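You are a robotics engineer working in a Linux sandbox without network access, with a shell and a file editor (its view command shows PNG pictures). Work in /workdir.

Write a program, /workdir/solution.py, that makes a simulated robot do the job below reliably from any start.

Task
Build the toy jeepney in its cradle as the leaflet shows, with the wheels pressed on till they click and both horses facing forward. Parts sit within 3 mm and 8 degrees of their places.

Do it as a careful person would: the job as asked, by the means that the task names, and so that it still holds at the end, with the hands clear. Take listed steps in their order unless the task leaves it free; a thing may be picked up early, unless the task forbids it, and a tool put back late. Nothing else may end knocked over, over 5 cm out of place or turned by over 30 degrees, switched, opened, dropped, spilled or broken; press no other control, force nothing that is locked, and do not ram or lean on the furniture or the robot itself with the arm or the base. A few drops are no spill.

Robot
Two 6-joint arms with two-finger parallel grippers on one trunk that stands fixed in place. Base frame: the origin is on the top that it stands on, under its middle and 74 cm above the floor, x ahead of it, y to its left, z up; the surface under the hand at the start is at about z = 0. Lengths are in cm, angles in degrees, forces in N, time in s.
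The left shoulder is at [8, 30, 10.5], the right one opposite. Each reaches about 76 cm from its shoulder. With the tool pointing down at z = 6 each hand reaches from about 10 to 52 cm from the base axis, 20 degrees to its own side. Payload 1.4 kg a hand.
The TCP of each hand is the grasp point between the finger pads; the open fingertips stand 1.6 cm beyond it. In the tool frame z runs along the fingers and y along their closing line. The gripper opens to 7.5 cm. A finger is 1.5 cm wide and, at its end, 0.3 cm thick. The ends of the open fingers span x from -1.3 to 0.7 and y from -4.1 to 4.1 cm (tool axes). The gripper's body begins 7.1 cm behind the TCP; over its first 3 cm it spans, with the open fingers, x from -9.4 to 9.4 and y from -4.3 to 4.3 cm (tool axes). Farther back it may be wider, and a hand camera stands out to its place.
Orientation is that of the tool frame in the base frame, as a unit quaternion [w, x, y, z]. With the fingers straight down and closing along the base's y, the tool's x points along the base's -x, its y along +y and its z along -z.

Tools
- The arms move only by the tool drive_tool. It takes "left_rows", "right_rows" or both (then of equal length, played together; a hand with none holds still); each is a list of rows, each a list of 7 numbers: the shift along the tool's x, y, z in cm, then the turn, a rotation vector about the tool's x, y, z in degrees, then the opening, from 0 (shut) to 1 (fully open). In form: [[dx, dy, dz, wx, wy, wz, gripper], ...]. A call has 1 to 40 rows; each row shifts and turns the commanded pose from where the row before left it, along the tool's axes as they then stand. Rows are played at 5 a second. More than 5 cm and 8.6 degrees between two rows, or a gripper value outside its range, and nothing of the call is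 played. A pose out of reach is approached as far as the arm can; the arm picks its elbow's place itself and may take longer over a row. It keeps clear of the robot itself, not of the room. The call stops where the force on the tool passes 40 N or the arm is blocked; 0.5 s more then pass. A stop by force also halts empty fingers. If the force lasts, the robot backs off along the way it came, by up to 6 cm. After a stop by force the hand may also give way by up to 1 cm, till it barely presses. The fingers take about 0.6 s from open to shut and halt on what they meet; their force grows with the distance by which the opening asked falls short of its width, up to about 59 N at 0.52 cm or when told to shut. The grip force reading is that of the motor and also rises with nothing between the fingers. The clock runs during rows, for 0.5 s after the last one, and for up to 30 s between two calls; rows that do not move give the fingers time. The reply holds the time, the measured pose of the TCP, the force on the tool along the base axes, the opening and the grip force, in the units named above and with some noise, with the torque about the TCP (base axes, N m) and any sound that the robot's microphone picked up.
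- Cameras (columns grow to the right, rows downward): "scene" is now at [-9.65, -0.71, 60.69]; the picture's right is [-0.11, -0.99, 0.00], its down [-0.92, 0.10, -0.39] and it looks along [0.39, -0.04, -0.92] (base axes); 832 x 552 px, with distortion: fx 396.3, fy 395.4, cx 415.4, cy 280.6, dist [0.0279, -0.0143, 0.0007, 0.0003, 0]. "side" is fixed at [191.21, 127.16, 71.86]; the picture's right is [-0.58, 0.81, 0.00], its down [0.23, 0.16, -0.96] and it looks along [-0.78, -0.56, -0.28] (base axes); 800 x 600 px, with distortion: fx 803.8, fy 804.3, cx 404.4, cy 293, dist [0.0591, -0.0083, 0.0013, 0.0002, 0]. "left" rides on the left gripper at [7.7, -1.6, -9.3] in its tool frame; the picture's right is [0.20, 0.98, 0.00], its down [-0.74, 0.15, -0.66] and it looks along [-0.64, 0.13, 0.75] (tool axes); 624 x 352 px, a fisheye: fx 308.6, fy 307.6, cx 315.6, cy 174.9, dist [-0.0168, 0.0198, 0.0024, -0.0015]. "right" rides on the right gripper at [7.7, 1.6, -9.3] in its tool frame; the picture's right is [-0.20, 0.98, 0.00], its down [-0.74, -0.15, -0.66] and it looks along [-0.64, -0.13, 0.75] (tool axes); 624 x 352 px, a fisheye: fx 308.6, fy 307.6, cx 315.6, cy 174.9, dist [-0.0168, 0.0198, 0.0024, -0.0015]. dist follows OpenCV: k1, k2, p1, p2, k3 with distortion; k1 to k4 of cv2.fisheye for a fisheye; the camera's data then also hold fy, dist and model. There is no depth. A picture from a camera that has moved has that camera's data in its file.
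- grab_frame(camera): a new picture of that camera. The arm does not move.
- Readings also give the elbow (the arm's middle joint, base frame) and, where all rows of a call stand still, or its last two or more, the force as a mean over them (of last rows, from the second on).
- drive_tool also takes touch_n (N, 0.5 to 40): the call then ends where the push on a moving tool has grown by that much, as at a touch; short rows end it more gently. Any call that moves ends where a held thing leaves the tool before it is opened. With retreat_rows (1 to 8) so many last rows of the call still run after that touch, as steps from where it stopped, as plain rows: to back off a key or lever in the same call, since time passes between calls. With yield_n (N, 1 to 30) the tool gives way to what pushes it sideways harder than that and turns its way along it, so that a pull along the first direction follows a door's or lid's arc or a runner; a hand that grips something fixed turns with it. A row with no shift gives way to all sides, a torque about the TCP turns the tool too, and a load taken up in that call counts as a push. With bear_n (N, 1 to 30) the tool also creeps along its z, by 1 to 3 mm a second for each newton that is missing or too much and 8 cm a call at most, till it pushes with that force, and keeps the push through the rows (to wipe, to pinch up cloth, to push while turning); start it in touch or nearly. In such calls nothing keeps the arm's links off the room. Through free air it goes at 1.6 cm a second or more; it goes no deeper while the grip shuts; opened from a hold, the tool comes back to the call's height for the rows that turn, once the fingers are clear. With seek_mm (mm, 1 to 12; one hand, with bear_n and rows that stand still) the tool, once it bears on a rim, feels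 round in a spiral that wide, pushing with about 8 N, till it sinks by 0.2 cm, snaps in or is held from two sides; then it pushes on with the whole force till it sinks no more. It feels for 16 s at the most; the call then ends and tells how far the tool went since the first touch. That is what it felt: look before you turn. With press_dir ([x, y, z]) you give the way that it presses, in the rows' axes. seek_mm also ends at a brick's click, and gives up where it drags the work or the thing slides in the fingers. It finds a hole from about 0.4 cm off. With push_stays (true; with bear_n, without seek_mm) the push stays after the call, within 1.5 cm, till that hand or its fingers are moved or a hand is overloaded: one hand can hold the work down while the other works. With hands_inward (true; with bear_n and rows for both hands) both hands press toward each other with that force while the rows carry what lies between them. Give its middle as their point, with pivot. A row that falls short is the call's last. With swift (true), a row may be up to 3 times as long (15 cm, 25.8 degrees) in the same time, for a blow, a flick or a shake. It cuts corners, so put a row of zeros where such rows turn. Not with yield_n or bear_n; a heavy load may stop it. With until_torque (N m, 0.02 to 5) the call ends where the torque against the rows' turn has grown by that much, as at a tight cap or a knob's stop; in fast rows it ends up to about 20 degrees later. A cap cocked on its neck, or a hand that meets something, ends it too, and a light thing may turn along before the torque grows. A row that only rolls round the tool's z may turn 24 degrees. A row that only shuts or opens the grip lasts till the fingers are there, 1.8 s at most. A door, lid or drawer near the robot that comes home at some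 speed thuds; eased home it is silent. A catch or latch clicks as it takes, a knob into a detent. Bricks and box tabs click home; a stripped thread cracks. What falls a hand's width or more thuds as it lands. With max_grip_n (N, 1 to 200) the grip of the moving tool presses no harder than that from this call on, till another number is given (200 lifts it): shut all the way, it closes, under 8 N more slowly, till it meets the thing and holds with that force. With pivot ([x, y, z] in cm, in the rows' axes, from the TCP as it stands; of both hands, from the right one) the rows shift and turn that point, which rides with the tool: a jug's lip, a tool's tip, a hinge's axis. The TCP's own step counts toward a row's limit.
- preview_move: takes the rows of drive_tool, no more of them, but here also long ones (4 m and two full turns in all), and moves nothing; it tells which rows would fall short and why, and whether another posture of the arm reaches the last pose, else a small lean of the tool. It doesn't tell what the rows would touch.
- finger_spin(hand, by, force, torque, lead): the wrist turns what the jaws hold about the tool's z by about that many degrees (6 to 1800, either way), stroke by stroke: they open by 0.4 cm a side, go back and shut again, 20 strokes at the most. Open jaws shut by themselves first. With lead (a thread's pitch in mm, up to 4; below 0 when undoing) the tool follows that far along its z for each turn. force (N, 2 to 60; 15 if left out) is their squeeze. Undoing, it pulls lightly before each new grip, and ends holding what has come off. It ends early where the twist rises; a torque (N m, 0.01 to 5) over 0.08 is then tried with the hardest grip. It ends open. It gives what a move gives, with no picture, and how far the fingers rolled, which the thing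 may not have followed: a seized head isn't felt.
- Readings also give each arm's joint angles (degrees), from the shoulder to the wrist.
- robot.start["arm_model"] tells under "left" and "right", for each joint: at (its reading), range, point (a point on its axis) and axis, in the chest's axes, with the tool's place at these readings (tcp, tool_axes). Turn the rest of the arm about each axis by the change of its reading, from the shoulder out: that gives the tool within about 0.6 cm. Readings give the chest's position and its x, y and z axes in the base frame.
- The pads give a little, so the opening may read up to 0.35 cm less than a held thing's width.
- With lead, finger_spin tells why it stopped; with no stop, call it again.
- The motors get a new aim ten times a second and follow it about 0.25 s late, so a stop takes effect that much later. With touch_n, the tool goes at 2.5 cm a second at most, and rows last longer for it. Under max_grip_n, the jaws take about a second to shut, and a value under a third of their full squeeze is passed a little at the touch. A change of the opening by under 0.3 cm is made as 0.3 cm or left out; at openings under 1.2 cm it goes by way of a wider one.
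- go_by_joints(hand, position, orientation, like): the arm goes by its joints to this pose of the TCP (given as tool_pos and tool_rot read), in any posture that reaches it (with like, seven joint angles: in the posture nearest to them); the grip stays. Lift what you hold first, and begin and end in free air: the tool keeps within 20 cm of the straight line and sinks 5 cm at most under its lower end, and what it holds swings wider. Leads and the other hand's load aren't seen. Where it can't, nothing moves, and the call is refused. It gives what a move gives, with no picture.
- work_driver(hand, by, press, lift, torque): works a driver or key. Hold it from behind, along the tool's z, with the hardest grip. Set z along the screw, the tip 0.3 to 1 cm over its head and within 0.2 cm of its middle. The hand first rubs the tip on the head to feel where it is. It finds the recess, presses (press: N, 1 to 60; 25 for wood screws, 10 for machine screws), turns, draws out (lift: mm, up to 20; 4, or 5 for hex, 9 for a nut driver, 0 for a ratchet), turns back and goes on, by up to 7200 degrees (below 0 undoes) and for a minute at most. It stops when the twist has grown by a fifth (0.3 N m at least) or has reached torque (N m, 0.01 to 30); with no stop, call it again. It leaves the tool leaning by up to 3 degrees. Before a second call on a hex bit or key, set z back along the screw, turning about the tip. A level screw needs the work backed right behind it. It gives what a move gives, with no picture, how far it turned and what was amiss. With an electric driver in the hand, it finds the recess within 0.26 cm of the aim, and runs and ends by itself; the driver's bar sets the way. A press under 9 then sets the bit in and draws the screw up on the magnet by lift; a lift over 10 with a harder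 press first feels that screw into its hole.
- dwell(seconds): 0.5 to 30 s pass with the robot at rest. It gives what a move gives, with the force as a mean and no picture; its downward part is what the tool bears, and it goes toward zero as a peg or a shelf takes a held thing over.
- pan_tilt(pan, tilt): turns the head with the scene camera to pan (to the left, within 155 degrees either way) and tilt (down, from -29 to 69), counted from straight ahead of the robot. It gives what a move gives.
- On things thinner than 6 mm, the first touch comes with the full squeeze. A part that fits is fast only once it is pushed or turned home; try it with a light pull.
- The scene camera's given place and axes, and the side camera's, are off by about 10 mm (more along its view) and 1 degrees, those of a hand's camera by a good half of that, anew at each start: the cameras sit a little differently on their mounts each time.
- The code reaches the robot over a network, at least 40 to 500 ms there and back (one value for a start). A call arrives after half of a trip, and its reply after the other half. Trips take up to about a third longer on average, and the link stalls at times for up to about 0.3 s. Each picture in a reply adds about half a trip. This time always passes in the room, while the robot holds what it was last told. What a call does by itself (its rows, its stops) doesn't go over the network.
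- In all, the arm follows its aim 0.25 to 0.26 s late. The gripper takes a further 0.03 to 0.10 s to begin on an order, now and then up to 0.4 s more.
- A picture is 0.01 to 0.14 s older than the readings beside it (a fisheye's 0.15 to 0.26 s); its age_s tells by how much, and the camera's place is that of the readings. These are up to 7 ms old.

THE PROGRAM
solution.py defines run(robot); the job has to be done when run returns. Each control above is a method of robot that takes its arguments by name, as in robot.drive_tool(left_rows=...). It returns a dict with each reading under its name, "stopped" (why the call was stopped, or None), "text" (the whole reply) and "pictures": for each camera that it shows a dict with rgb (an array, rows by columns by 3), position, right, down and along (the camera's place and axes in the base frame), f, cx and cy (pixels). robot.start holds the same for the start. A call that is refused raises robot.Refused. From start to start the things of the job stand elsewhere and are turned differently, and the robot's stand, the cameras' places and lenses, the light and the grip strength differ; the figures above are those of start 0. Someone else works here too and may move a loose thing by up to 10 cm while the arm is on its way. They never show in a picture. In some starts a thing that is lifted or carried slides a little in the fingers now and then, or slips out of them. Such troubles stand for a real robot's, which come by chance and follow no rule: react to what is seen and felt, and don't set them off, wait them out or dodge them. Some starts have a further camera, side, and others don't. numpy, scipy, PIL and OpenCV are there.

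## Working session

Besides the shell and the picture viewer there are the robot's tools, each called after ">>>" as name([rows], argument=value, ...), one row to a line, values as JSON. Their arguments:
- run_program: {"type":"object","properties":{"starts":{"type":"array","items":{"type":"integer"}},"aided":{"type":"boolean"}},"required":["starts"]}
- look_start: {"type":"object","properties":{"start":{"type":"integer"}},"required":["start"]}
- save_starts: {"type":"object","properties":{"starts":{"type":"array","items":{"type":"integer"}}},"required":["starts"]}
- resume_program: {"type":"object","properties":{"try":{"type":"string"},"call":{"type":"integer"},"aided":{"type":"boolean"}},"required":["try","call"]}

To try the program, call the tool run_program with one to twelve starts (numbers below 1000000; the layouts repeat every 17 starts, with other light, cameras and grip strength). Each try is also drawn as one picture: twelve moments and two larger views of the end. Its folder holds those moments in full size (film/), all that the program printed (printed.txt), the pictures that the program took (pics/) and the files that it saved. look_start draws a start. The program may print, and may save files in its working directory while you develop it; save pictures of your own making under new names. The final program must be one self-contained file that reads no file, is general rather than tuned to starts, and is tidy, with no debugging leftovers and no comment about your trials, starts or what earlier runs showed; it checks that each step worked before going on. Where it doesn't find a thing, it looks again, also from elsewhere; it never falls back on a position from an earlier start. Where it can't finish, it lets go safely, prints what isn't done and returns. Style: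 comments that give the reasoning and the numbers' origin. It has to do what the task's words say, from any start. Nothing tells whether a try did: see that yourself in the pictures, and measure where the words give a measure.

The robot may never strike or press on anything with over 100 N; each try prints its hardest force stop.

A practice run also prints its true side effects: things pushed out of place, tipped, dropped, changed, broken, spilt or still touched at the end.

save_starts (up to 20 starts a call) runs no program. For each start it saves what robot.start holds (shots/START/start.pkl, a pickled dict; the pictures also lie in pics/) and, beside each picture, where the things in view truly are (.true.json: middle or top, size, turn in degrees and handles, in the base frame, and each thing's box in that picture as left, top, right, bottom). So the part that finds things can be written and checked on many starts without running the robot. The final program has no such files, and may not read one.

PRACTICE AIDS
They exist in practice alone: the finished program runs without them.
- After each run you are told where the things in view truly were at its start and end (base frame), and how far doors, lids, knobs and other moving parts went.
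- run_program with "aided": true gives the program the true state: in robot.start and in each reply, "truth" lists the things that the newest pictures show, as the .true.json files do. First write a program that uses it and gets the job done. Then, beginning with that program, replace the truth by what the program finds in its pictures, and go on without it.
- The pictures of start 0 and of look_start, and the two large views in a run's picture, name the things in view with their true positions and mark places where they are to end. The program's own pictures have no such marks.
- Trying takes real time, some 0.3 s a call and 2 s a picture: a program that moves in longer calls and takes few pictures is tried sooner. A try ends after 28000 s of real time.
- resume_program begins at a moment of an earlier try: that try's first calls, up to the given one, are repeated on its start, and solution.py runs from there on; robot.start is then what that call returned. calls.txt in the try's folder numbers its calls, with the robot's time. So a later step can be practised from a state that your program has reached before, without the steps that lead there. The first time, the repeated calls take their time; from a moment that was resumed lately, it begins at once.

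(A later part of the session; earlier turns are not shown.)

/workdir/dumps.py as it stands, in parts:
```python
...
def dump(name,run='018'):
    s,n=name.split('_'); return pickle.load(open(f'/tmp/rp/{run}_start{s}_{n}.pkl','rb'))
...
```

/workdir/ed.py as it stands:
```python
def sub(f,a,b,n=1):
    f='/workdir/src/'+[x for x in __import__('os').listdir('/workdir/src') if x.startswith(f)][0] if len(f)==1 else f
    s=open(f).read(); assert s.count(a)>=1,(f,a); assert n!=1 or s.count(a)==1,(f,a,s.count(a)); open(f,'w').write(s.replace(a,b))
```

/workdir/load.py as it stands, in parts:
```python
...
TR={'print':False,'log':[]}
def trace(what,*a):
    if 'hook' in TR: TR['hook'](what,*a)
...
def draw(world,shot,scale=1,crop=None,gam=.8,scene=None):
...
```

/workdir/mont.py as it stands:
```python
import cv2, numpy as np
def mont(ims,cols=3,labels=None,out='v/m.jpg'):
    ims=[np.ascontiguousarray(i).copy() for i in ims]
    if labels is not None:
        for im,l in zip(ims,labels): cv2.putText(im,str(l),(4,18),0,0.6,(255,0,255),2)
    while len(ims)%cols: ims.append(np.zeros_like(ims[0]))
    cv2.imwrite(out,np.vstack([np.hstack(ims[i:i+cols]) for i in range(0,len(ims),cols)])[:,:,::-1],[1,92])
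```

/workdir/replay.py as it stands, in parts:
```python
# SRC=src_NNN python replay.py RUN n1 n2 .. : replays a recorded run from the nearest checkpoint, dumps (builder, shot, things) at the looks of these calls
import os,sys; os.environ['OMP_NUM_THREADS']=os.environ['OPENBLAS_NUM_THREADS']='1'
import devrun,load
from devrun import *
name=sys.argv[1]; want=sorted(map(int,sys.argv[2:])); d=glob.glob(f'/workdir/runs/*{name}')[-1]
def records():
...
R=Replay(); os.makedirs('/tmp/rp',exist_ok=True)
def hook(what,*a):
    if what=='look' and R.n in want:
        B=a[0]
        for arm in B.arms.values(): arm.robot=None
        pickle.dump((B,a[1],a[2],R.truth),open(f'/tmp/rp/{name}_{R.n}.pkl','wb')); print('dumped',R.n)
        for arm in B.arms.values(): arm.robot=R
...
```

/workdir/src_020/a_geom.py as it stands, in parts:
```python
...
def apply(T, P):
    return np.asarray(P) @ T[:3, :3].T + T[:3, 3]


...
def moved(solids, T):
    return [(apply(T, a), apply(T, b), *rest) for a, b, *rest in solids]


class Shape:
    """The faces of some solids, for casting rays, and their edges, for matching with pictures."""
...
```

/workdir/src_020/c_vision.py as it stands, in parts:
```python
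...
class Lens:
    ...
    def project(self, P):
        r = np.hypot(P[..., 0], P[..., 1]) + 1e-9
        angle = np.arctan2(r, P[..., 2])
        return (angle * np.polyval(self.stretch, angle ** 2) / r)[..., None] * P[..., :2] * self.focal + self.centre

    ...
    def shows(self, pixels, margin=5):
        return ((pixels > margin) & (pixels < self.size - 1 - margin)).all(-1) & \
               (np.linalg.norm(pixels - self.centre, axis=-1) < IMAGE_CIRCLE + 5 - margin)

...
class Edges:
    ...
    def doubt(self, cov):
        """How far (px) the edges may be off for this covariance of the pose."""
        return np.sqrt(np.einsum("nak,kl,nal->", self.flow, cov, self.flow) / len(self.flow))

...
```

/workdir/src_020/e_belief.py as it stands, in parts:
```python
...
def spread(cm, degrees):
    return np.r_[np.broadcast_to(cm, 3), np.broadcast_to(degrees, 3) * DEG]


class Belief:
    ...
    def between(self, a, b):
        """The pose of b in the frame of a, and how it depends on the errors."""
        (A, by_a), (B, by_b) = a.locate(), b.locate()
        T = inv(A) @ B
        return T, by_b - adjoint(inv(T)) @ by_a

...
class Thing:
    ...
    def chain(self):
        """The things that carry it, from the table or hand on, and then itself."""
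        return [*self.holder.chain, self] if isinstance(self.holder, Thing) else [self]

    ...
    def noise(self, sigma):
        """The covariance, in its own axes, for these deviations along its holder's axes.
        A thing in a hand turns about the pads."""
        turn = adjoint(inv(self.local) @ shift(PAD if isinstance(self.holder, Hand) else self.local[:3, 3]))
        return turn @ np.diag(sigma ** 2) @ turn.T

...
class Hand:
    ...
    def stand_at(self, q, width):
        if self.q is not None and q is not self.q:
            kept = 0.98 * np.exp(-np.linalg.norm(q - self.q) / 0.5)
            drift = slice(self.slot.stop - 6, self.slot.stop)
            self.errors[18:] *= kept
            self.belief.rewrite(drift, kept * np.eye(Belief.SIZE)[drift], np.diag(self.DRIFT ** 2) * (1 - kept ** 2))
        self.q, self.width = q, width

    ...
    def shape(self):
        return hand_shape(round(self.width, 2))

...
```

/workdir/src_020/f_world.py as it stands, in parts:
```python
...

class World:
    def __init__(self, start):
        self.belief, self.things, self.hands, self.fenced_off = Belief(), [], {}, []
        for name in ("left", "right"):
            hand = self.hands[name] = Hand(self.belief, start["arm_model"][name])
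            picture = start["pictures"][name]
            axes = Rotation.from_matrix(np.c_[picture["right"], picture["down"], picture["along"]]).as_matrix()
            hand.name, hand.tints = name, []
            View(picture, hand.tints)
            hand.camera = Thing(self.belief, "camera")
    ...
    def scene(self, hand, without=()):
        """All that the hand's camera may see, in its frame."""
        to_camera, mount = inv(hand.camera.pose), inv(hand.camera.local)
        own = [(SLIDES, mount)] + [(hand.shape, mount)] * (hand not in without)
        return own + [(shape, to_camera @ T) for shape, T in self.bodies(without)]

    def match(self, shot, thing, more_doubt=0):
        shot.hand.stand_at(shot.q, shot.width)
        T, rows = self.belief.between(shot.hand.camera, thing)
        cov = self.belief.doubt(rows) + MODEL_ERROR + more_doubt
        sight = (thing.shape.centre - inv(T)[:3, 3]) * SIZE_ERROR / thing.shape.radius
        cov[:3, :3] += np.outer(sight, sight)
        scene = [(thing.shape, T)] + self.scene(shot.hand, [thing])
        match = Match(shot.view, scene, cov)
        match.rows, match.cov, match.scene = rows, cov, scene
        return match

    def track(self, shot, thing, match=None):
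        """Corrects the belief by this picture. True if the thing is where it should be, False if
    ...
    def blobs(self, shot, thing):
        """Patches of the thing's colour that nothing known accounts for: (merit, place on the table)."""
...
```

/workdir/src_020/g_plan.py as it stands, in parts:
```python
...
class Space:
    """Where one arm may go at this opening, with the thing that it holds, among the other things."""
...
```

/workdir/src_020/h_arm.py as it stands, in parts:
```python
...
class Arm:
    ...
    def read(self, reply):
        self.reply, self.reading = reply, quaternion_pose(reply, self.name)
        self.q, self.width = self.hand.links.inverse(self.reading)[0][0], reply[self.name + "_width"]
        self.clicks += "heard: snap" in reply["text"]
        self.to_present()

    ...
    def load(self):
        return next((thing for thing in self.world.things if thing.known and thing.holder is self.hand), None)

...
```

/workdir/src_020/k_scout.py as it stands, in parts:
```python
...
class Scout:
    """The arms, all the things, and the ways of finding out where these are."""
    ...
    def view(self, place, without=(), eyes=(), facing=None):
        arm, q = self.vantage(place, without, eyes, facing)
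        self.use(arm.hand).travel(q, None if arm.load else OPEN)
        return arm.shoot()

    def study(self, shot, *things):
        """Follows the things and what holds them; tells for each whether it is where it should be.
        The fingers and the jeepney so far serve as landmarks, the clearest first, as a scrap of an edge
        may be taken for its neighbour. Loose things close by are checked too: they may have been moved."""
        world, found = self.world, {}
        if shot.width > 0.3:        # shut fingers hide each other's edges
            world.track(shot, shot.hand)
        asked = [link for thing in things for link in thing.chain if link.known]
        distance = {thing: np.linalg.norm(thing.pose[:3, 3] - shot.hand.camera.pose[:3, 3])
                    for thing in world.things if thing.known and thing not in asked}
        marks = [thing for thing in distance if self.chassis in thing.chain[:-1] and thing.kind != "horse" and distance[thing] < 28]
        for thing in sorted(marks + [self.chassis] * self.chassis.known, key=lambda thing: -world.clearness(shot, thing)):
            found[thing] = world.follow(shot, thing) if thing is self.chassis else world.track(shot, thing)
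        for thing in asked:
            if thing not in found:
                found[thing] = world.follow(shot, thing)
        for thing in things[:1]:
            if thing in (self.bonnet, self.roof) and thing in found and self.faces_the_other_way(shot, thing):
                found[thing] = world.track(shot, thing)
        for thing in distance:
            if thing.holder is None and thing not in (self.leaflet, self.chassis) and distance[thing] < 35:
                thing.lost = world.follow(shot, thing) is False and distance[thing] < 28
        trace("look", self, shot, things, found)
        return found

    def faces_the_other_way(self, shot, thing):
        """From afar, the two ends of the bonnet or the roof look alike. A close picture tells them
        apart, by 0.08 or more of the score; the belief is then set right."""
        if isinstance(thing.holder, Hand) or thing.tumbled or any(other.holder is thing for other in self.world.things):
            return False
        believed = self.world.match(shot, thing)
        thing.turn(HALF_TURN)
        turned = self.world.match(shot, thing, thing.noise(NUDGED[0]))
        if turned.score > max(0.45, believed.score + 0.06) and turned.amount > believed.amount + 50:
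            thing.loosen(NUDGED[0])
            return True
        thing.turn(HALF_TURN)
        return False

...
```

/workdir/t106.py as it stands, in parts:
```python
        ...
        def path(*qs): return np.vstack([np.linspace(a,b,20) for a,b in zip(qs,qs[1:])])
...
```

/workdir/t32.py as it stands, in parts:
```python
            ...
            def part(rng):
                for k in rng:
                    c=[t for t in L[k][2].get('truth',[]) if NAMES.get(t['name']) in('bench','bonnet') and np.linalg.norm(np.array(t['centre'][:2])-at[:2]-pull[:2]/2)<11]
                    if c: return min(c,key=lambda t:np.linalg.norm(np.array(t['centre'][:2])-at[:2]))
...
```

View /workdir/v/m.jpg

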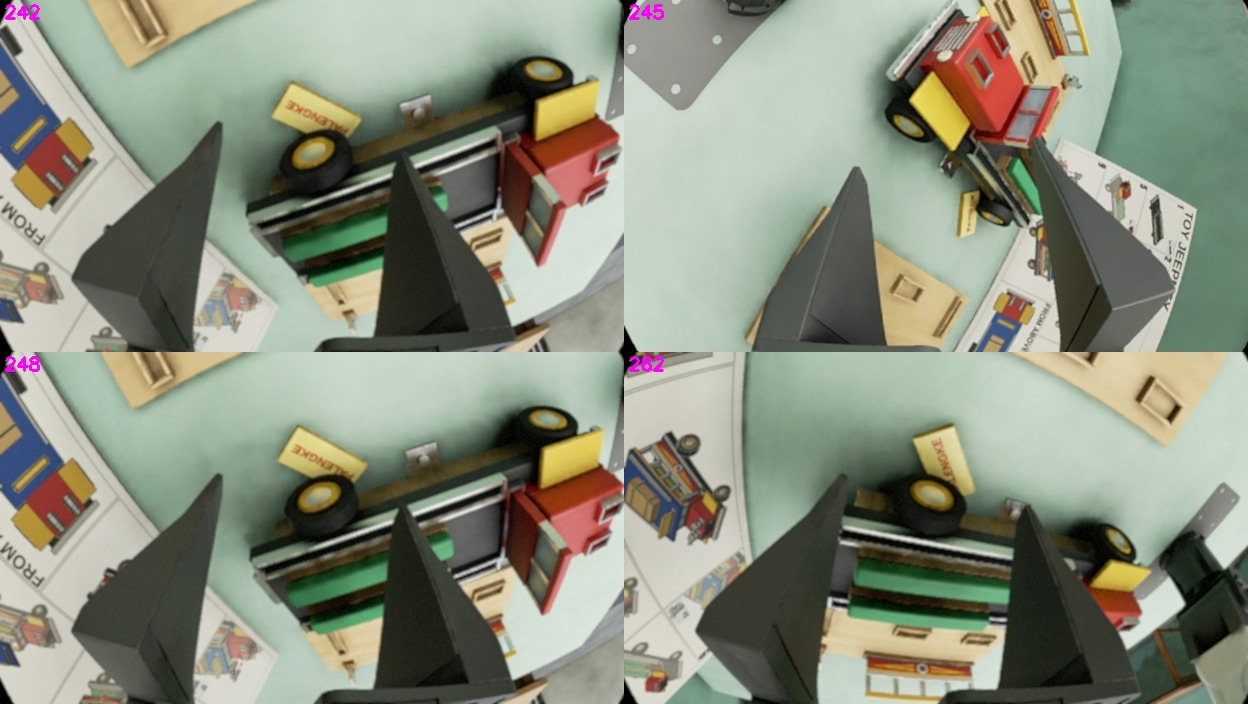

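```bash
cd /workdir && grep -E "fit " runs/020_start180/log.txt | awk '$1<=62' | grep sign | sed -E 's/ +/ /g' | cut -c1-150 | head -n 40; grep -E "^ *23 .*look" runs/020_start180/log.txt | sed -E 's/ +/ /g' | cut -c1-900; ls runs/020_start180/pics | head -n 30 | tr '\n' ' '; cat mk_sign.py | head -n 30; cat t121.py
```

```text
 20 24.0 1.5m fit sign 28 18 -5 0.38/0.9
 20 24.0 1.5m fit sign 21 18 -4 0.46/2.1
 20 24.0 1.5m fit sign 24 15 128 0.29/0.4
 20 24.0 1.5m fit sign 21 18 -11 0.43/1.6
 20 24.0 1.6m fit sign 29 15 76 0.21/-0.4
 20 24.0 1.6m fit sign 22 53 -44 0.28/0.3
 20 24.0 1.6m fit sign 18 -4 -180 0.00/-0.0
 20 24.0 1.6m fit sign 24 14 70 0.26/0.1
 20 24.0 1.6m fit sign 20 -2 -113 0.53/1.9
 20 24.0 1.7m fit sign 24 15 80 0.00/-0.0
 20 24.0 1.7m fit sign 19 -5 42 0.38/1.2
 20 24.0 1.7m fit sign 38 49 50 0.00/-0.0
 20 24.0 1.7m fit sign 41 17 -10 0.31/0.5
 20 24.0 1.8m fit sign 41 16 72 0.23/-0.2
 28 68.1 3.2m fit sign 12 99 0 0.00/-0.0
 28 68.1 3.2m fit sign 34 121 69 0.00/-0.0
 28 68.1 3.2m fit sign 13 97 -11 0.00/-0.0
 28 68.1 3.2m fit sign 37 121 76 0.00/-0.0
 28 68.1 3.2m fit sign 16 98 95 0.00/-0.0
 30 71.2 3.3m fit sign 14 85 14 0.00/-0.0
 35 85.4 3.9m fit sign 41 57 91 0.00/-0.0
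 35 85.4 3.9m fit sign 29 53 58 0.00/-0.0
 35 85.4 3.9m fit sign 41 68 -93 0.39/1.6
 35 85.4 4.0m fit sign 25 49 86 0.37/1.0
 37 92.2 4.3m fit sign 37 11 -157 0.57/3.0
 37 92.2 4.3m fit sign 35 8 82 0.31/0.6
 39 100.7 4.6m fit sign 38 10 83 0.00/-0.0
 39 100.7 4.6m fit sign 43 10 96 0.00/-0.0
 39 100.7 4.6m fit sign 40 12 15 0.00/-0.0
 41 105.8 4.8m fit sign 18 -4 32 0.40/1.7
 41 105.8 4.8m fit sign 15 -62 0 0.00/-0.0
 43 114.8 5.1m fit sign 39 15 89 0.00/-0.0
 43 114.8 5.1m fit sign 31 14 88 0.00/-0.0
 43 114.8 5.1m fit sign 33 15 89 0.27/0.2
 43 114.8 5.1m fit sign 45 13 177 0.00/-0.0
 45 123.7 5.5m fit sign 35 41 89 0.40/1.5
 45 123.7 5.5m fit sign 32 21 110 0.26/0.1
 45 123.7 5.5m fit sign 31 25 -70 0.48/1.8
 45 123.7 5.5m fit sign 42 41 83 0.00/-0.0
 45 123.7 5.5m fit sign 39 47 89 0.57/2.9
 23 47.6 2.4m look hand 0.65/1.8/932, hand 0.90/0.7/870, hand 0.70/0.6/963, hand 0.86/0.6/862, chassis 0.66/0.6/1009, chassis 0.66/2.2/796, chassis 0.65/1.2/646, chassis 0.63/0.9/261, left board 0.62/0.7/436, left board 0.60/1.4/404, left board 0.63/1.2/188, left board 0.75/0.9/228, right board 0.55/1.8/560, right board 0.54/1.2/513, right board 0.57/1.5/408, right board 0.53/1.3/174, leaflet 0.97/1.2/776, leaflet 0.97/3.6/556, leaflet 1.02/2.1/283, leaflet 0.82/1.2/284, roof 0.46/1.1/740, roof 0.42/1.0/618, roof! 0.27/1.3/398, roof! 0.30/0.7/344, bonnet 0.62/0.9/337, bonnet 0.64/1.1/256, bench 0.76/0.8/240, bench 0.82/0.8/219, hand 0.80/0.4/826, right board 0.41/1.9/91 
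000_left.json 000_left.png 000_right.json 000_right.png 000_scene.json 000_scene.png 000_side.json 000_side.png 007_left.json 007_left.png 010_left.json 010_left.png 012_left.json 012_left.png 014_left.json 014_left.png 017_left.json 017_left.png 019_left.json 019_left.png 021_left.json 021_left.png 024_left.json 024_left.png 028_left.json 028_left.png 031_left.json 031_left.png 036_right.json 036_right.png # samples for the sign finder: (builder, shot, true centre) -> /tmp/sg/*.pkl
from load import *
os.makedirs('/tmp/sg',exist_ok=True)
def records(d):
    f=open(d+'/rec.pkl','rb')
    while True:
        try: yield pickle.load(f)
        except EOFError: return
g=np.random.default_rng(0)
for d in sorted(glob.glob('runs/01[89]_*')):
    cks=sorted((int(l.split()[3]),l.split()[1]) for l in open(d+'/log.txt') if l.startswith('CHECKPOINT')); S=int(d.split('start')[1]); cand=[]; last=None; true=None; Bk=None
    moves=[int(l.split()[0]) for l in open(d+'/log.txt') if 'MOVE sign' in l]+[9999]
    for n,(k,a,r) in enumerate(records(d)):
        if n>=min(moves[0],330): break
        for t in r.get('truth',[]):
            if 'sign' in t['name']: true=np.array(t['centre'])
        if k=='grab_frame' and true is not None and a['camera']!='scene' and n>20:
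            ck=max([c for c in cks if c[0]<=n] or cks[:1])[1]
            if ck!=Bk: B=pickle.load(open(f'{d}/ck_{ck}.pkl','rb'))[0]; Bk=ck
            H=B.world.hands[a['camera']]; p=r['pictures'][a['camera']]; q=H.links.inverse(quaternion_pose(last,H.name))[0][0]; w=last[H.name+'_width']
            H.stand_at(q,w); X=apply(inv(H.camera.pose),true+np.array([(0,0,0),(1.5,0,0),(-1.5,0,0),(0,1.5,0),(0,-1.5,0)])); l=Lens(p); dist=np.linalg.norm(X,axis=1)
            if l.shows(l.project(X),12).all() and dist[0]<42 and (cast(B.world.scene(H,[B.sign]),unit(X))[0]>dist-1.5).all() and not any(t.holder is H for t in B.world.things): cand.append((n,ck,a['camera'],q,w,p,true))
        if 'left_tool_pos' in r: last=r
    m=10 if S%17==4 else 5 if S%17 in(5,13) else 2
    for i in sorted(g.permutation(len(cand))[:m]): pickle.dump((d,*cand[i]),open(f'/tmp/sg/{S}_{cand[i][0]}.pkl','wb'))
    print(S,S%17,len(cand),end='; ',flush=True)
from load import *
def sample(f):
    d,n,ck,h,q,w,p,true=pickle.load(open(f,'rb')); B=pickle.load(open(f'{d}/ck_{ck}.pkl','rb'))[0]; H=B.world.hands[h]
    for t in B.world.things: t.__dict__.setdefault('found_loose',False)
    B.sign.local=None; B.sign.holder=None; return B,Shot(H,q,w,View(p,H.tints)),true
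if __name__=='__main__':
    fs=sorted(glob.glob('/tmp/sg/*.pkl'))[int(sys.argv[1])::2]; out=[]
    for f in fs:
        B,shot,true=sample(f); t0=time.time(); sc=B.find_in([shot],B.sign); name=os.path.basename(f)[:-4]
        if not sc: print(name,'NONE',f'{time.time()-t0:.0f}s',flush=True); continue
        e=np.linalg.norm(apply(B.sign.pose,B.sign.shape.centre)-true); rd=B.world.read_sign(shot,B.sign)
        print(name,'ok' if e<1.3 else 'WRONG',f'{sc:.2f} e{e:.1f}','read' if rd else 'unread',f'{time.time()-t0:.0f}s',flush=True)
```

```bash
cd /workdir && export OMP_NUM_THREADS=1 OPENBLAS_NUM_THREADS=1 && cat > pre.py <<'E'
# SRC=.. python pre.py RUN method n1 n2 .. : replay, dump (builder, args) on ENTRY of Scout.method at these calls -> /tmp/rp/RUN_method_n_k.pkl
import os,sys; os.environ['OMP_NUM_THREADS']=os.environ['OPENBLAS_NUM_THREADS']='1'
import devrun,load
from devrun import *
name,method=sys.argv[1:3]; want=sorted(map(int,sys.argv[3:])); d=glob.glob(f'/workdir/runs/*{name}')[-1]
src=open('/workdir/replay.py').read(); exec(src[src.index('def records'):src.index('def hook')])
inner=getattr(Scout,method); count=collections.Counter()
def wrapped(B,*a,**k):
    if R.n in want:
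        for arm in B.arms.values(): arm.robot=None
        pickle.dump((B,a,R.truth),open(f'/tmp/rp/{name}_{method}_{R.n}_{count[R.n]}.pkl','wb')); count[R.n]+=1
        for arm in B.arms.values(): arm.robot=R
    return inner(B,*a,**k)
setattr(Scout,method,wrapped); TR['hook']=lambda *a:None; Space.route=devrun._route
exec(src[src.index('cks=['):]); print(dict(count))
E
(SRC=src_020 timeout 500 python pre.py 020_start180 find_in 20 45 > /tmp/a.txt 2>&1 & SRC=src_020 timeout 500 python pre.py 020_start171 study 351 365 367 369 > /tmp/b.txt 2>&1; wait); tail -n 3 /tmp/a.txt /tmp/b.txt | cut -c1-200; ls /tmp/rp | grep 020
```

```text
==> /tmp/a.txt <==
{20: 9, 45: 1}

==> /tmp/b.txt <==
{351: 1, 365: 1, 367: 1, 369: 1}
020_start171_study_351_0.pkl
020_start171_study_365_0.pkl
020_start171_study_367_0.pkl
020_start171_study_369_0.pkl
020_start180_find_in_20_0.pkl
020_start180_find_in_20_1.pkl
020_start180_find_in_20_2.pkl
020_start180_find_in_20_3.pkl
020_start180_find_in_20_4.pkl
020_start180_find_in_20_5.pkl
020_start180_find_in_20_6.pkl
020_start180_find_in_20_7.pkl
020_start180_find_in_20_8.pkl
020_start180_find_in_45_0.pkl
```

```bash
cd /workdir && export OMP_NUM_THREADS=1 OPENBLAS_NUM_THREADS=1 && cat > t131.py <<'E'
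from load import *
B,a,truth=pickle.load(open('/tmp/rp/020_start180_find_in_20_8.pkl','rb')); shots,thing=a[:2]; print(thing.kind); ims=[]
true=np.array((37.4,26.5,1.3))
for k,s in enumerate(shots):
    bl=sorted(B.world.blobs(s,thing),key=lambda b:-b[0]); s.hand.stand_at(s.q,s.width); X=apply(inv(s.hand.camera.pose),true[None]); px=s.view.project(X)[0]
    print(k,'px',px.round(),'dist',np.linalg.norm(X).round(),len(bl),[(round(m,1),*p.round()) for m,p in bl if np.linalg.norm(p-true[:2])<4],'top',[round(m,1) for m,p in bl[:5]])
    if s.view.shows(px[None])[0]:
        im=draw(None,s,1,None,.75,B.world.scene(s.hand)) ; cv2.circle(im,tuple(px.astype(int)),25,(255,0,0),1); ims.append(im)
mont(ims,2)
E
python t131.py | cut -c1-250
```

```text
sign
0 px [ 93. 305.] dist 62.0 3 [] top [np.float64(5.9), np.float64(0.8), np.float64(0.4)]
1 px [143. 275.] dist 57.0 7 [] top [np.float64(1.7), np.float64(1.4), np.float64(1.1), np.float64(0.8), np.float64(0.7)]
2 px [181. 228.] dist 51.0 12 [] top [np.float64(8.5), np.float64(7.2), np.float64(7.1), np.float64(5.6), np.float64(5.5)]
3 px [205. 163.] dist 46.0 12 [(np.float64(2.4), np.float64(37.0), np.float64(26.0)), (np.float64(2.4), np.float64(37.0), np.float64(26.0)), (np.float64(2.3), np.float64(37.0), np.float64(26.0))] top [np.float64(9.1), np.float64(7.4), np.float64(6.7)
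4 px [207.  82.] dist 42.0 10 [(np.float64(3.0), np.float64(37.0), np.float64(26.0)), (np.float64(3.0), np.float64(37.0), np.float64(26.0)), (np.float64(2.9), np.float64(37.0), np.float64(26.0))] top [np.float64(8.6), np.float64(8.4), np.float64(7.2)
5 px [178.  -7.] dist 40.0 7 [] top [np.float64(10.9), np.float64(8.2), np.float64(8.2), np.float64(8.2), np.float64(7.4)]
6 px [116. -79.] dist 40.0 5 [] top [np.float64(9.3), np.float64(8.2), np.float64(8.2), np.float64(6.1), np.float64(0.5)]
7 px [  45. -113.] dist 43.0 5 [] top [np.float64(9.7), np.float64(8.5), np.float64(8.4), np.float64(8.1), np.float64(0.4)]
```

View /workdir/v/m.jpg

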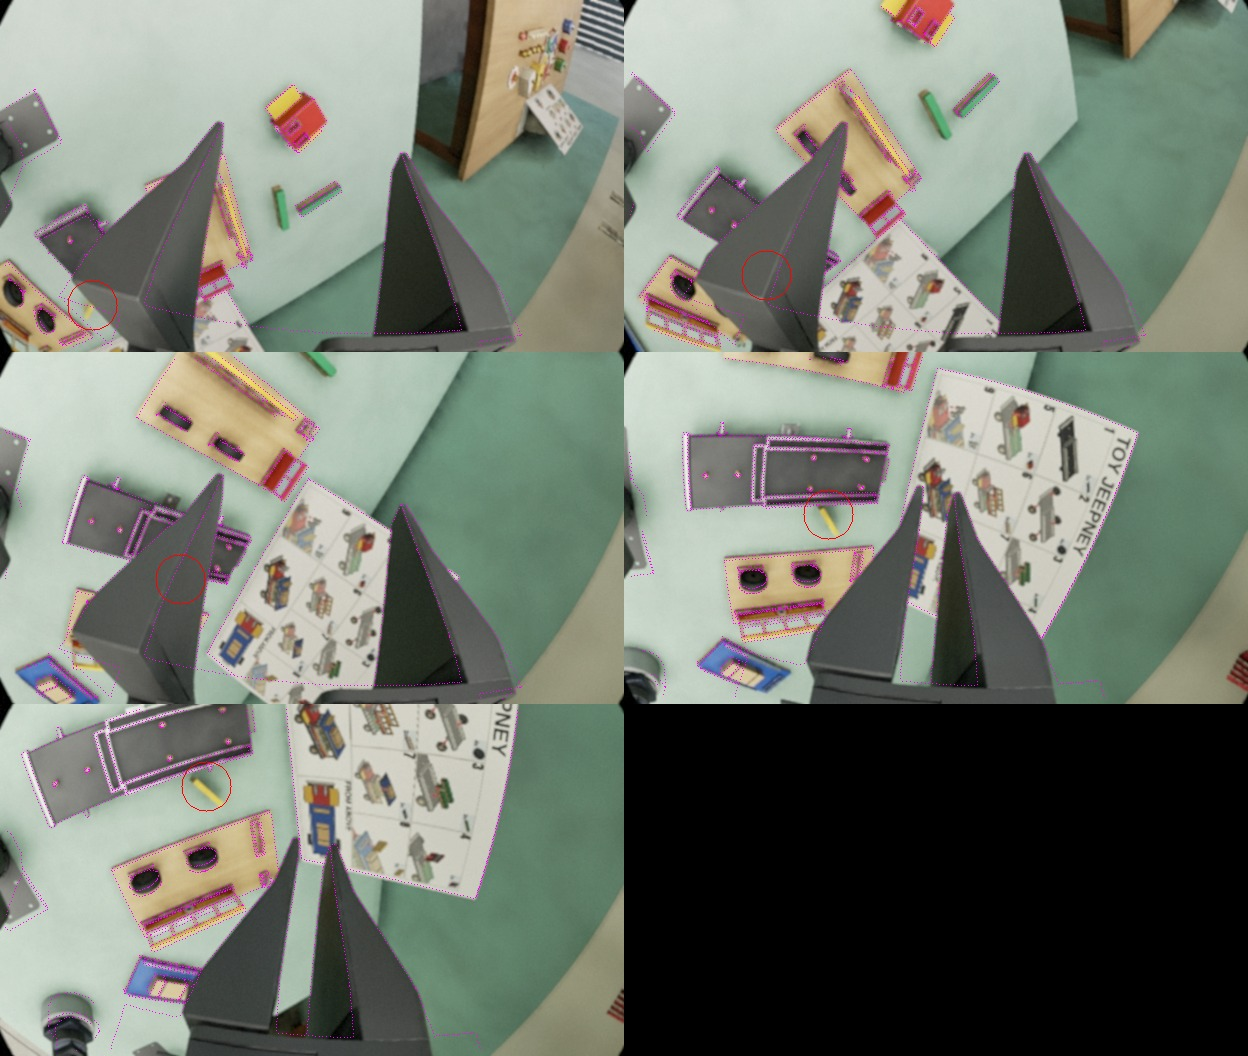

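```bash
cd /workdir && export OMP_NUM_THREADS=1 OPENBLAS_NUM_THREADS=1 && grep -E "^ *367 " runs/019_start158/log.txt | sed -E 's/ +/ /g' | cut -c1-330; grep -E "^ *(514) " runs/019_start166/log.txt | sed -E 's/ +/ /g' | cut -c1-330;  grep -E "^ *(171) " runs/020_start176/log.txt | sed -E 's/ +/ /g' | cut -c1-330; grep -E "^ *(365|367) " runs/019_start169/log.txt | sed -E 's/ +/ /g' | cut -c1-330;grep -E "^ *(441) " runs/019_start166/log.txt | sed -E 's/ +/ /g' | cut -c1-330; grep -E "^ *(359) " runs/019_start165/log.txt | sed -E 's/ +/ /g' | cut -c1-330; sed -n '/^class Edges/,/^def rough_step/p' src/c_vision.py
```

```text
 367 637.5 43.2m look hand 0.52/2.3/840, chassis 0.38/1.4/325, panel! 0.34/1.9/245, bench! 0.01/0.0/61, roof 0.65/2.3/1418, right board 0.80/4.1/272 || true 3.1 0.1 11.9 yaw -1 err -2.57 -0.10 0.17
 367 637.5 43.2m LEFT roof -2.76 -0.02 0.22 | -0.2 -0.7 -0.8
 367 637.5 43.2m corners 0.34 0.28 0.91 0.84 -0.02 -0.10 -0.12 | 0.48 0.56 0.68 0.72 0.08 0.06 0.07 | -2.77 -0.01
 367 637.5 43.2m SETBACK the roof does not sit right
 367 637.5 43.2m MOVE roof left cost 2.3 grip -1.60 0.00 2.96 | 0.0 160.0 0.0 skew 0 0 0 to chassis
 514 937.7 57.8m look hand 0.68/0.7/834, roof 0.36/1.6/697, wheel 0.42/1.1/399, sign! 0.10/1.0/153, windscreen! 0.14/0.4/78, panel! 0.13/0.4/43, chassis! 0.17/0.1/79, bonnet 0.63/0.7/411, horse! 0.08/3.6/37, right board 0.62/1.1/291 || true -10.6 -1.7 10.0 yaw 1 err -0.17 3.25 -0.11
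 514 937.7 57.8m LEFT horse -0.01 -0.01 0.00 | 0.0 0.0 0.1
 514 937.7 57.8m WRONG horse
 171 322.9 24.4m look hand 0.72/1.0/878, chassis! 0.33/1.8/1018, bench! 0.29/1.7/439, wheel 0.54/1.2/379, wheel 0.62/0.9/112, bench 0.41/2.4/401, sign 0.68/0.9/49 || true 5.7 2.0 5.9 yaw 0 err 0.12 -0.00 -0.14
 171 322.9 24.4m LEFT bench 0.08 0.00 -0.08 | -1.3 0.6 0.5
 171 322.9 24.4m corners -0.02 -0.11 -0.31 -0.40 -0.18 0.09 0.07 | 0.11 0.11 0.12 0.12 0.09 0.04 0.03 | 0.09 0.03
 171 322.9 24.4m MOVE windscreen left cost 0.5 grip 0.00 -0.06 5.90 | -122.0 -122.0 -10.7 skew 0 0 0 to chassis
 365 658.6 44.3m look hand 0.56/1.7/969, chassis! 0.20/2.2/494, wheel! 0.10/5.0/400, bonnet 0.37/2.5/354, bench! 0.23/0.9/208, windscreen 0.50/2.1/127, bench! 0.15/0.7/35, panel 0.50/1.2/812, sign 0.65/0.9/211 || true 4.1 -4.0 7.9 yaw 0 err 0.13 -0.04 -0.05
 365 658.6 44.3m LEFT panel 0.03 0.04 0.03 | 9.1 0.3 -0.0
 365 658.6 44.3m corners 0.05 0.34 -0.18 0.10 1.30 0.05 -0.01 | 0.11 0.11 0.15 0.15 0.05 0.03 0.02 | 0.05 -0.45
 367 663.7 44.5m look hand 0.68/1.3/830, panel 0.55/2.1/644, chassis! 0.32/1.2/491, wheel! 0.22/2.7/329, bench! 0.11/1.5/211, bench 0.76/1.6/115, panel 0.52/1.4/857, right board 0.73/2.1/493 || true 4.1 -4.0 7.9 yaw 0 err 0.12 -0.03 -0.03
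 367 663.7 44.5m LEFT panel 0.04 0.07 0.05 | 9.4 0.1 -0.0
 367 663.7 44.5m corners 0.03 0.32 -0.08 0.22 1.34 0.02 -0.00 | 0.08 0.08 0.11 0.11 0.04 0.02 0.02 | 0.04 -0.44
 367 663.7 44.5m WRONG panel
 367 663.7 44.5m MOVE panel left cost 0.5 grip -0.40 0.00 5.81 | 0.0 160.0 0.0 skew 0 0 0 to chassis
 441 801.4 51.5m look hand 0.53/0.4/851, panel! 0.20/2.6/485, chassis! 0.19/1.6/69, wheel! 0.08/3.9/335, sign! 0.26/2.6/160, roof 0.42/3.3/1616, right board 0.65/1.3/469 || true 4.0 0.2 11.9 yaw 0 err -0.13 -0.09 -0.03
 441 801.4 51.5m LEFT roof 0.58 0.12 0.02 | 0.1 0.3 -0.2
 441 801.4 51.5m corners 0.15 0.18 -0.07 -0.04 0.01 0.04 -0.03 | 0.14 0.17 0.18 0.19 0.04 0.03 0.03 | 0.58 0.12
 441 801.4 51.5m WRONG roof
 441 801.4 51.5m MOVE roof left cost 0.5 grip 0.90 0.00 2.96 | 0.0 160.0 0.0 skew 0 0 0 to chassis
 359 584.9 42.4m look hand 0.52/1.1/794, chassis! 0.21/1.4/367, wheel! 0.08/1.1/374, panel! 0.23/2.5/174, roof 0.61/1.1/1552, right board 0.62/1.8/397 || true 3.3 0.0 11.9 yaw 0 err -0.00 -0.02 -0.04
 359 584.9 42.4m LEFT roof -0.03 0.04 0.01 | 0.5 0.3 -0.2
 359 584.9 42.4m corners 0.05 0.26 -0.23 -0.02 0.07 0.05 -0.02 | 0.15 0.18 0.17 0.17 0.04 0.03 0.06 | -0.02 0.02
 359 584.9 42.4m MOVE sign left cost 2.1 grip 0.40 0.00 2.51 | 177.3 0.0 -31.3 skew 0 0 0 to roof
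class Edges:
    """Points on the edges of a scene's first thing that should show, about `gap` pixels apart."""

    def __init__(self, lens, scene, gap, most=400):
        shape, T = scene[0]
        facing = shape.normal @ inv(T)[:3, 3] > shape.offset
        one, other = facing[shape.face1], facing[shape.face2]
        shown = np.where(shape.smooth, one != other, one | other)
        A, B = apply(T, shape.a[shown]), apply(T, shape.b[shown])
        ends = np.r_[0, np.cumsum(np.linalg.norm(unit(A) - unit(B), axis=1) * lens.focal[0])]
        gap = max(gap, ends[-1] / (3 * most))
        marks = np.arange(gap / 2, ends[-1], gap)
        k = np.searchsorted(ends, marks) - 1
        P = A[k] + (B - A)[k] * ((marks - ends[k]) / np.diff(ends)[k])[:, None]
        pixels = lens.project(P)
        normal = unit(lens.project(P + 0.01 * unit(B - A)[k]) - pixels) @ QUARTER_TURN
        keep = lens.shows(pixels) & (P[:, 2] > 1)
        P, pixels, normal = P[keep], pixels[keep], normal[keep]

        # Rays just either side tell whether an edge is hidden, and which colours meet at it.
        def beside(offset):
            hits = cast(scene, lens.rays(np.vstack([pixels - offset * normal, pixels + offset * normal])))
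            return (h.reshape(2, len(pixels), *h.shape[1:]) for h in hits)
        depth, who, colour, face = beside(0.7)
        distance = np.linalg.norm(P, axis=1)
        slack = 0.2 + distance / 200
        own = (who == 0) & (np.abs(depth - distance) < slack)
        step = (colour[0] != colour[1]) | ((face[0] * face[1]).sum(1) < 0.8) | (np.ptp(depth, axis=0) > 2 * slack)
        keep = own.any(0) & (depth.min(0) > distance - slack) & step
        self.points, pixels, normal, colour = apply(inv(T), P[keep]), pixels[keep], normal[keep], colour[:, keep]

        # Creases may not show at all, thin stripes blur and chrome takes any colour: they count less.
        _, _, farther, _ = beside(2.5)
        self.plain = colour[0] != colour[1]
        broad = (farther == colour).all(0) & ~np.isin(colour, (CHROME, ANY)).any(0)
        self.trust = np.where(self.plain, np.where(broad, 1, 0.35), 0.12)
        self.length = self.trust.sum() * gap
        colour[(colour == TABLE) & (colour[::-1] == FINGER)] = LIGHT    # the room may be behind a finger
        if (shape.colour == CHROME).all():
            glints = (colour == CHROME) & (colour[::-1] == TABLE)
            colour[glints], colour[glints[::-1]] = GLINT, BARE
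        self.pixels, self.normal, self.colour = pixels, normal, colour
        self.flow = lens.flow(T, self.points)
        self.across = np.einsum("na,nak->nk", self.normal, self.flow)

    def doubt(self, cov):
        """How far (px) the edges may be off for this covariance of the pose."""
        return np.sqrt(np.einsum("nak,kl,nal->", self.flow, cov, self.flow) / len(self.flow))

    def find(self, view, reach):
        """For each point, the offset (px) and quality (0..1) of the best edge within `reach`."""
        offsets = np.arange(-reach - 1.5, reach + 1.6, 0.5)
        line = self.pixels[:, None] + offsets[:, None] * self.normal[:, None]
        profile = sum(view.colours(line + side * (self.normal @ QUARTER_TURN)[:, None]) for side in (-1.5, 0, 1.5)) / 3
        change = profile[:, 4:] - profile[:, :-4] + profile[:, 3:-1] - profile[:, 1:-3]
        strength = np.linalg.norm(change, axis=2) / 1.5
        before, here, after = strength[:, :-2], strength[:, 1:-1], strength[:, 2:]
        offsets, line = offsets[3:-3], line[:, 3:-3]
        peak = offsets + 0.25 * (before - after) / np.minimum(before - 2 * here + after, -1e-6)
        quality = ((here >= before) & (here > after)) / (1 + ((10 + 0.06 * profile[:, 3:-3].mean(2)) / (here + 1e-6)) ** 2)

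        # The right colours have to lie on the right sides, and black is darker than all else.
        (aa, ab), (ba, bb) = [[view.suits(line + side * self.normal[:, None], colour[:, None])
                               for side in (-2, 2)] for colour in self.colour]
        quality *= (0.1 + np.sqrt(aa * bb)) * np.where(aa - ab + bb - ba < -0.1, 0.1, 1)
        dark = np.isin(self.colour, (BLACK, FINGER)).astype(int)
        quality *= np.where((dark[0] - dark[1])[:, None] * change[:, 1:-1].sum(2) < 0, 0.1, 1)
        best = np.arange(len(line)), (quality * np.exp(-(offsets / reach) ** 2)).argmax(1)
        return np.clip(peak[best], -reach, reach), quality[best]


def presence(view, scene):
    """The share of the first thing's pixels that look more like it than like what is behind it.
    This needs no sharp edges. It is a half if too little shows to tell: chrome takes any colour,
    unless it has bare table all round, and in the hand's shadow all colours may be as dark as black."""
    shape, T = scene[0]
    P = apply(T, shape.centre + (shape.hi.max(0) - shape.centre) * np.random.default_rng(0).uniform(-0.9, 0.9, (400, 3)))
    P = P[view.shows(view.project(P)) & (P[:, 2] > 1)]
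    (_, who, own, _), behind = cast(scene, unit(P)), cast(scene[1:], unit(P))[2]
    if len(P) < 60:
        return 0.5
    if (shape.colour == CHROME).all() and np.sum(behind[who == 0] == TABLE) > 0.8 * np.sum(who == 0):
        own[own == CHROME] = GLINT
    pixels = view.project(P)
    telling = (view.colours(pixels[None])[0].max(1) > 35) | (own == BLACK) | np.isin(behind, (BLACK, FINGER))
    use = (who == 0) & (own != behind) & ~np.isin(own, (CHROME, ANY)) & telling
    rival = view.suits(pixels, np.where(behind == TABLE, BARE, behind))
    return np.mean((view.suits(pixels, own) > np.maximum(rival - 0.1, 0.3))[use]) if use.sum() >= 60 else 0.5


def lettering(view, T):
    """How well the face of a sign at T shows its word upright, and how well upside down.
    The word is 4.4 by 0.65 cm and is compared at 20 px a cm."""
    ink = cv2.putText(np.zeros((60, 400), np.uint8), "PALENGKE", (8, 52), cv2.FONT_HERSHEY_SIMPLEX, 2, 255, 8)
    x, y, w, h = cv2.boundingRect(ink)
    word = np.pad(cv2.resize(ink[y:y + h, x:x + w], (88, 13), interpolation=cv2.INTER_AREA), 3)
    word, face = cv2.GaussianBlur(word.astype(np.float32), (0, 0), 1.2), np.sign(inv(T)[0, 3])
    grid = np.stack(np.meshgrid(face * np.arange(-52, 53), np.arange(40, 11, -1)), -1) / 20
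    dark = -view.colours(view.project(apply(T, np.insert(grid, 0, 0.33 * face, axis=2))))[..., 1]
    return [cv2.matchTemplate(np.rot90(dark, k).copy(), word, cv2.TM_CCOEFF_NORMED).max() for k in (0, 2)]


def window(eye, place, mm):
    """Points 1 mm apart round a place, square to the line of sight, and the axes of that grid."""
    across = unit(np.cross(place - eye, UP))
    axes = np.array([across, np.cross(unit(place - eye), across)])
    return place + np.stack(np.meshgrid(*[np.arange(-mm, mm + 1) / 10] * 2), -1) @ axes, axes


def sharpened(image):
    """Takes out what changes gently, as shadows and glare do."""
    return cv2.GaussianBlur(np.float32(image), (0, 0), 0.7) - cv2.GaussianBlur(np.float32(image), (0, 0), 6)


def mirror_image(shape, T, eye, place):
    """By how much a chrome thing is greener and brighter than the table, as logarithms. Its faces
    mirror the table (darker), the walls (grey) or the ceiling (white)."""
    rays = unit(window(eye, place, 30)[0] - eye).reshape(-1, 3)
    _, who, _, normal = cast([(shape, shift(-eye) @ T)], rays)
    rise = rays[:, 2] - 2 * (rays * normal).sum(1) * normal[:, 2]
    looks = np.c_[np.interp(rise, (-0.25, 0.05), (0.06, -0.45)), np.interp(rise, (0.1, 0.6), (-0.3, 0.2))]
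    return sharpened((looks * (who == 0)[:, None]).reshape(61, 61, 2))


def rough_step(view, scene, cov, rng):
```

```bash
cd /workdir && export OMP_NUM_THREADS=1 OPENBLAS_NUM_THREADS=1 && (for a in "019_start158 study 367" "019_start169 study 365 367" "019_start165 study 359"; do SRC=src_019 timeout 250 python pre.py $a 2>&1 | tail -n 1; done & for a in "020_start176 study 171" "020_start181 study 277" "020_start186 study 377"; do SRC=src_020 timeout 250 python pre.py $a 2>&1 | tail -n 1; done;  SRC=src_019 timeout 250 python pre.py 019_start166 study 441 2>&1 | tail -n 1; wait)
```

```text
{367: 1}
{365: 1, 367: 1}
{171: 1}
{277: 1}
{359: 1}
{377: 1}
{441: 1}
```

```bash
cd /workdir && export OMP_NUM_THREADS=1 OPENBLAS_NUM_THREADS=1 && cat > e130.py <<'E'
from ed import sub
sub('f','''    def match(self, shot, thing, more_doubt=0):
        shot.hand.stand_at(shot.q, shot.width)
        T, rows = self.belief.between(shot.hand.camera, thing)
        cov = self.belief.doubt(rows) + MODEL_ERROR + more_doubt
        sight = (thing.shape.centre - inv(T)[:3, 3]) * SIZE_ERROR / thing.shape.radius
        cov[:3, :3] += np.outer(sight, sight)
        scene = [(thing.shape, T)] + self.scene(shot.hand, [thing])
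''','''    def match(self, shot, thing, more_doubt=0, together_with=()):
        shot.hand.stand_at(shot.q, shot.width)
        T, rows = self.belief.between(shot.hand.camera, thing)
        cov = self.belief.doubt(rows) + MODEL_ERROR + more_doubt
        sight = (thing.shape.centre - inv(T)[:3, 3]) * SIZE_ERROR / thing.shape.radius
        cov[:3, :3] += np.outer(sight, sight)
        scene = [(joined(thing, together_with), T)] + self.scene(shot.hand, [thing, *together_with])
''')
sub('f','''class World:
''','''def joined(thing, parts):
    """The shape of a thing together with these parts, as they stand."""
    more = [solid for part in parts for solid in moved(part.shape.solids, inv(thing.pose) @ part.pose)]
    return Shape(thing.shape.solids + more) if more else thing.shape


class World:
''')
sub('k','''        asked = [link for thing in things for link in thing.chain if link.known]
''','''        self.take_bearings(shot)
        asked = [link for thing in things for link in thing.chain if link.known]
''')
sub('k','''    def faces_the_other_way(self, shot, thing):''','''    def take_bearings(self, shot):
        """In a new posture a camera may be centimetres off. Any one part of the jeepney could then be
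        matched with the wrong ones of its many parallel edges, so it is first matched as a whole."""
        world, chassis = self.world, self.chassis
        built_in = [thing for thing in world.things if thing.known and chassis in thing.chain[:-1]]
        shot.hand.stand_at(shot.q, shot.width)
        if built_in and np.trace(world.belief.doubt(world.belief.between(shot.hand.camera, chassis)[1])[:3, :3]) > 0.6 ** 2:
            world.track(shot, chassis, world.match(shot, chassis, chassis.noise(spread(0.15, 0.5)), built_in))

    def faces_the_other_way(self, shot, thing):''')
E
python e130.py; cat > t132.py <<'E'
from load import *
import load
def hook(what,*a):
    if what=='track': W,shot,t,m,f=a; log.append(f"{getattr(t,'kind','hand')}{'' if f else '!'} {m.score:.2f}/{getattr(m,'surprise',0):.1f}/{m.length:.0f}")
TR['hook']=hook
for f in sorted(glob.glob('/tmp/rp/*_study_*'))[int(sys.argv[1])::2]:
    B,a,truth=pickle.load(open(f,'rb')); shot=a[0]; W=B.world; log=[]
    shot.hand.stand_at(shot.q,shot.width); d=np.sqrt(W.belief.doubt(W.belief.between(shot.hand.camera,B.chassis)[1]).diagonal()[:3]); c0=W.belief.between(B.chassis,shot.hand.camera)[0]; t0=time.time()
    B.study(*a); t=a[1] if len(a)>1 else None
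    print(os.path.basename(f)[4:-6],d.round(1),'cam moved',(W.belief.between(B.chassis,shot.hand.camera)[0]-c0)[:3,3].round(1),t and (t.kind,(inv(B.chassis.pose)@t.pose)[:3,3].round(2)),f'{time.time()-t0:.1f}s\n    ',', '.join(log))
E
python t132.py 0 > /tmp/a.txt 2>&1 & python t132.py 1 > /tmp/b.txt 2>&1; wait; cat /tmp/a.txt /tmp/b.txt | cut -c1-330
```

```text
start158_study_367 [2.6 1.9 3. ] cam moved [-0.2 -1.4  0.4] ('roof', array([ 3.11,  0.13, 10.49])) 0.9s
     hand 0.52/2.3/840, chassis 0.56/1.1/2517, chassis 0.41/0.8/343, panel 0.44/1.4/293, bench! 0.02/0.1/75, bench! 0.00/0.0/0, panel! 0.00/0.0/0, wheel! 0.00/0.0/0, roof 0.66/1.4/1398, right board 0.79/2.6/274, sign! 0.00/0.0/0
start166_study_441 [0.8 0.7 0.8] cam moved [-0.5  0.3 -1. ] ('roof', array([ 3.92,  0.17, 10.41])) 1.1s
     hand 0.53/0.4/851, chassis 0.38/2.9/2994, panel! 0.28/2.0/551, chassis! 0.33/1.6/275, wheel 0.37/1.1/322, sign! 0.29/1.6/109, bench! 0.00/0.0/43, bench! 0.00/0.0/0, wheel! 0.00/0.0/0, panel! 0.00/0.0/0, windscreen! 0.00/0.0/0, roof 0.42/1.8/1621, right board 0.64/2.3/471
start169_study_367 [0.2 0.2 0.1] cam moved [-0.   0.  -0.1] ('panel', array([ 4.23, -3.48,  4.83])) 0.8s
     hand 0.68/1.3/830, panel 0.55/2.1/644, chassis! 0.32/1.2/491, wheel! 0.22/2.7/329, bench! 0.11/1.5/211, bench 0.76/1.6/115, panel 0.52/1.4/857, right board 0.73/2.1/493, roof! 0.00/0.0/0, sign! 0.00/0.0/0
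start171_study_365 [0.4 0.3 0.4] cam moved [-0.  -0.   0.3] ('windscreen', array([-6.73, -1.08,  4.1 ])) 0.7s
     hand 0.75/0.3/867, chassis! 0.17/4.3/1984, chassis! 0.08/3.3/225, windscreen 0.47/3.8/89
start171_study_369 [0.2 0.2 0.2] cam moved [ 0.  -0.1 -0.3] ('windscreen', array([-6.74, -1.04,  3.98])) 0.8s
     hand 0.69/0.3/782, bonnet! 0.10/2.8/418, chassis! 0.14/0.7/377, panel 0.35/2.7/305, wheel! 0.03/0.6/261, bench! 0.00/0.0/0, bench! 0.00/0.0/0, wheel! 0.00/0.0/0, windscreen! 0.25/6.1/156, right board 0.72/2.5/480, sign! 0.00/0.0/0
start181_study_277 [2.4 2.  2.9] cam moved [-0.3  0.4 -0.5] ('panel', array([ 4.22, -3.59,  4.8 ])) 0.6s
     hand 0.71/3.0/936, chassis 0.60/1.2/2002, chassis 0.67/1.7/344, wheel 0.62/1.3/339, bench! 0.14/0.5/220, windscreen 0.71/2.2/107, bench 0.94/0.7/91, bonnet! 0.00/0.0/0, wheel! 0.00/0.0/0, panel 0.67/1.5/934, right board 0.94/1.2/252, roof! 0.00/0.0/0, sign 0.94/1.0/175
start165_study_359 [2.6 1.9 3.5] cam moved [ 0.1 -0.7 -0.3] ('roof', array([ 3.25,  0.  , 10.41])) 1.0s
     hand 0.52/1.1/794, chassis 0.49/0.8/2781, panel! 0.34/1.0/290, wheel 0.38/0.9/275, chassis! 0.31/1.0/287, bench! 0.02/0.1/108, windscreen! 0.00/0.0/0, bench! 0.00/0.0/0, panel! 0.00/0.0/0, wheel! 0.00/0.0/0, roof 0.60/0.7/1691, right board 0.67/1.8/395, sign! 0.00/0.0/0
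start169_study_365 [0.6 0.5 0.7] cam moved [ 0.4  0.  -1. ] ('panel', array([ 4.22, -3.51,  4.81])) 1.1s
     hand 0.56/1.7/969, chassis! 0.31/2.2/3026, chassis! 0.20/2.2/494, wheel! 0.10/5.0/400, bonnet 0.37/2.5/354, bench! 0.23/0.9/208, windscreen 0.50/2.1/127, bench! 0.15/0.7/35, wheel! 0.00/0.0/0, panel 0.50/1.2/812, right board! 0.00/0.0/0, roof! 0.00/0.0/0, sign 0.65/0.9/211
start171_study_351 [2.7 2.  3.5] cam moved [-1.5 -0.9 -1. ] ('roof', array([ 3.25, -0.05, 10.69])) 0.8s
     hand 0.63/1.9/743, chassis 0.49/2.4/3424, panel 0.41/1.1/537, chassis 0.46/2.7/346, wheel 0.60/3.1/301, bench! 0.02/0.3/226, bench! 0.06/0.5/112, windscreen 0.40/0.4/26, wheel! 0.09/0.3/31, panel! 0.00/0.0/0, roof 0.68/1.0/1618, right board 0.75/3.1/426
start171_study_367 [0.3 0.2 0.2] cam moved [-0.1  0.3 -0.1] ('windscreen', array([-6.63, -0.8 ,  4.17])) 0.9s
     hand 0.68/0.3/877, bonnet! 0.17/3.8/636, chassis! 0.10/3.1/448, wheel! 0.07/3.2/404, wheel! 0.00/0.0/0, windscreen! 0.34/6.5/263, left board! 0.08/0.3/47, right board 0.65/4.1/229, sign! 0.00/0.0/0
start176_study_171 [2.2 2.  2.6] cam moved [-1.2 -1.2 -0.6] ('bench', array([5.73, 1.95, 4.76])) 0.6s
     hand 0.72/1.0/878, chassis 0.40/2.1/2534, chassis 0.42/0.8/986, bench 0.47/1.4/552, wheel 0.43/0.4/451, wheel 0.60/1.6/90, wheel! 0.00/0.0/0, wheel! 0.00/0.0/0, bench 0.39/1.6/462, right board! 0.00/0.0/0, roof! 0.00/0.0/0
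start186_study_377 [2.4 2.  2.8] cam moved [-1.7 -0.6  0.5] ('panel', array([4.42, 3.47, 5.12])) 0.5s
     hand 0.60/1.7/975, chassis 0.58/2.2/3115, panel 0.61/1.0/888, chassis 0.54/1.4/442, wheel 0.61/2.3/289, bench! 0.30/0.7/244, bench 0.88/0.8/126, windscreen 0.40/0.7/112, wheel! 0.00/0.0/0, panel 0.73/0.4/661, right board! 0.00/0.0/0, roof! 0.00/0.0/0
```

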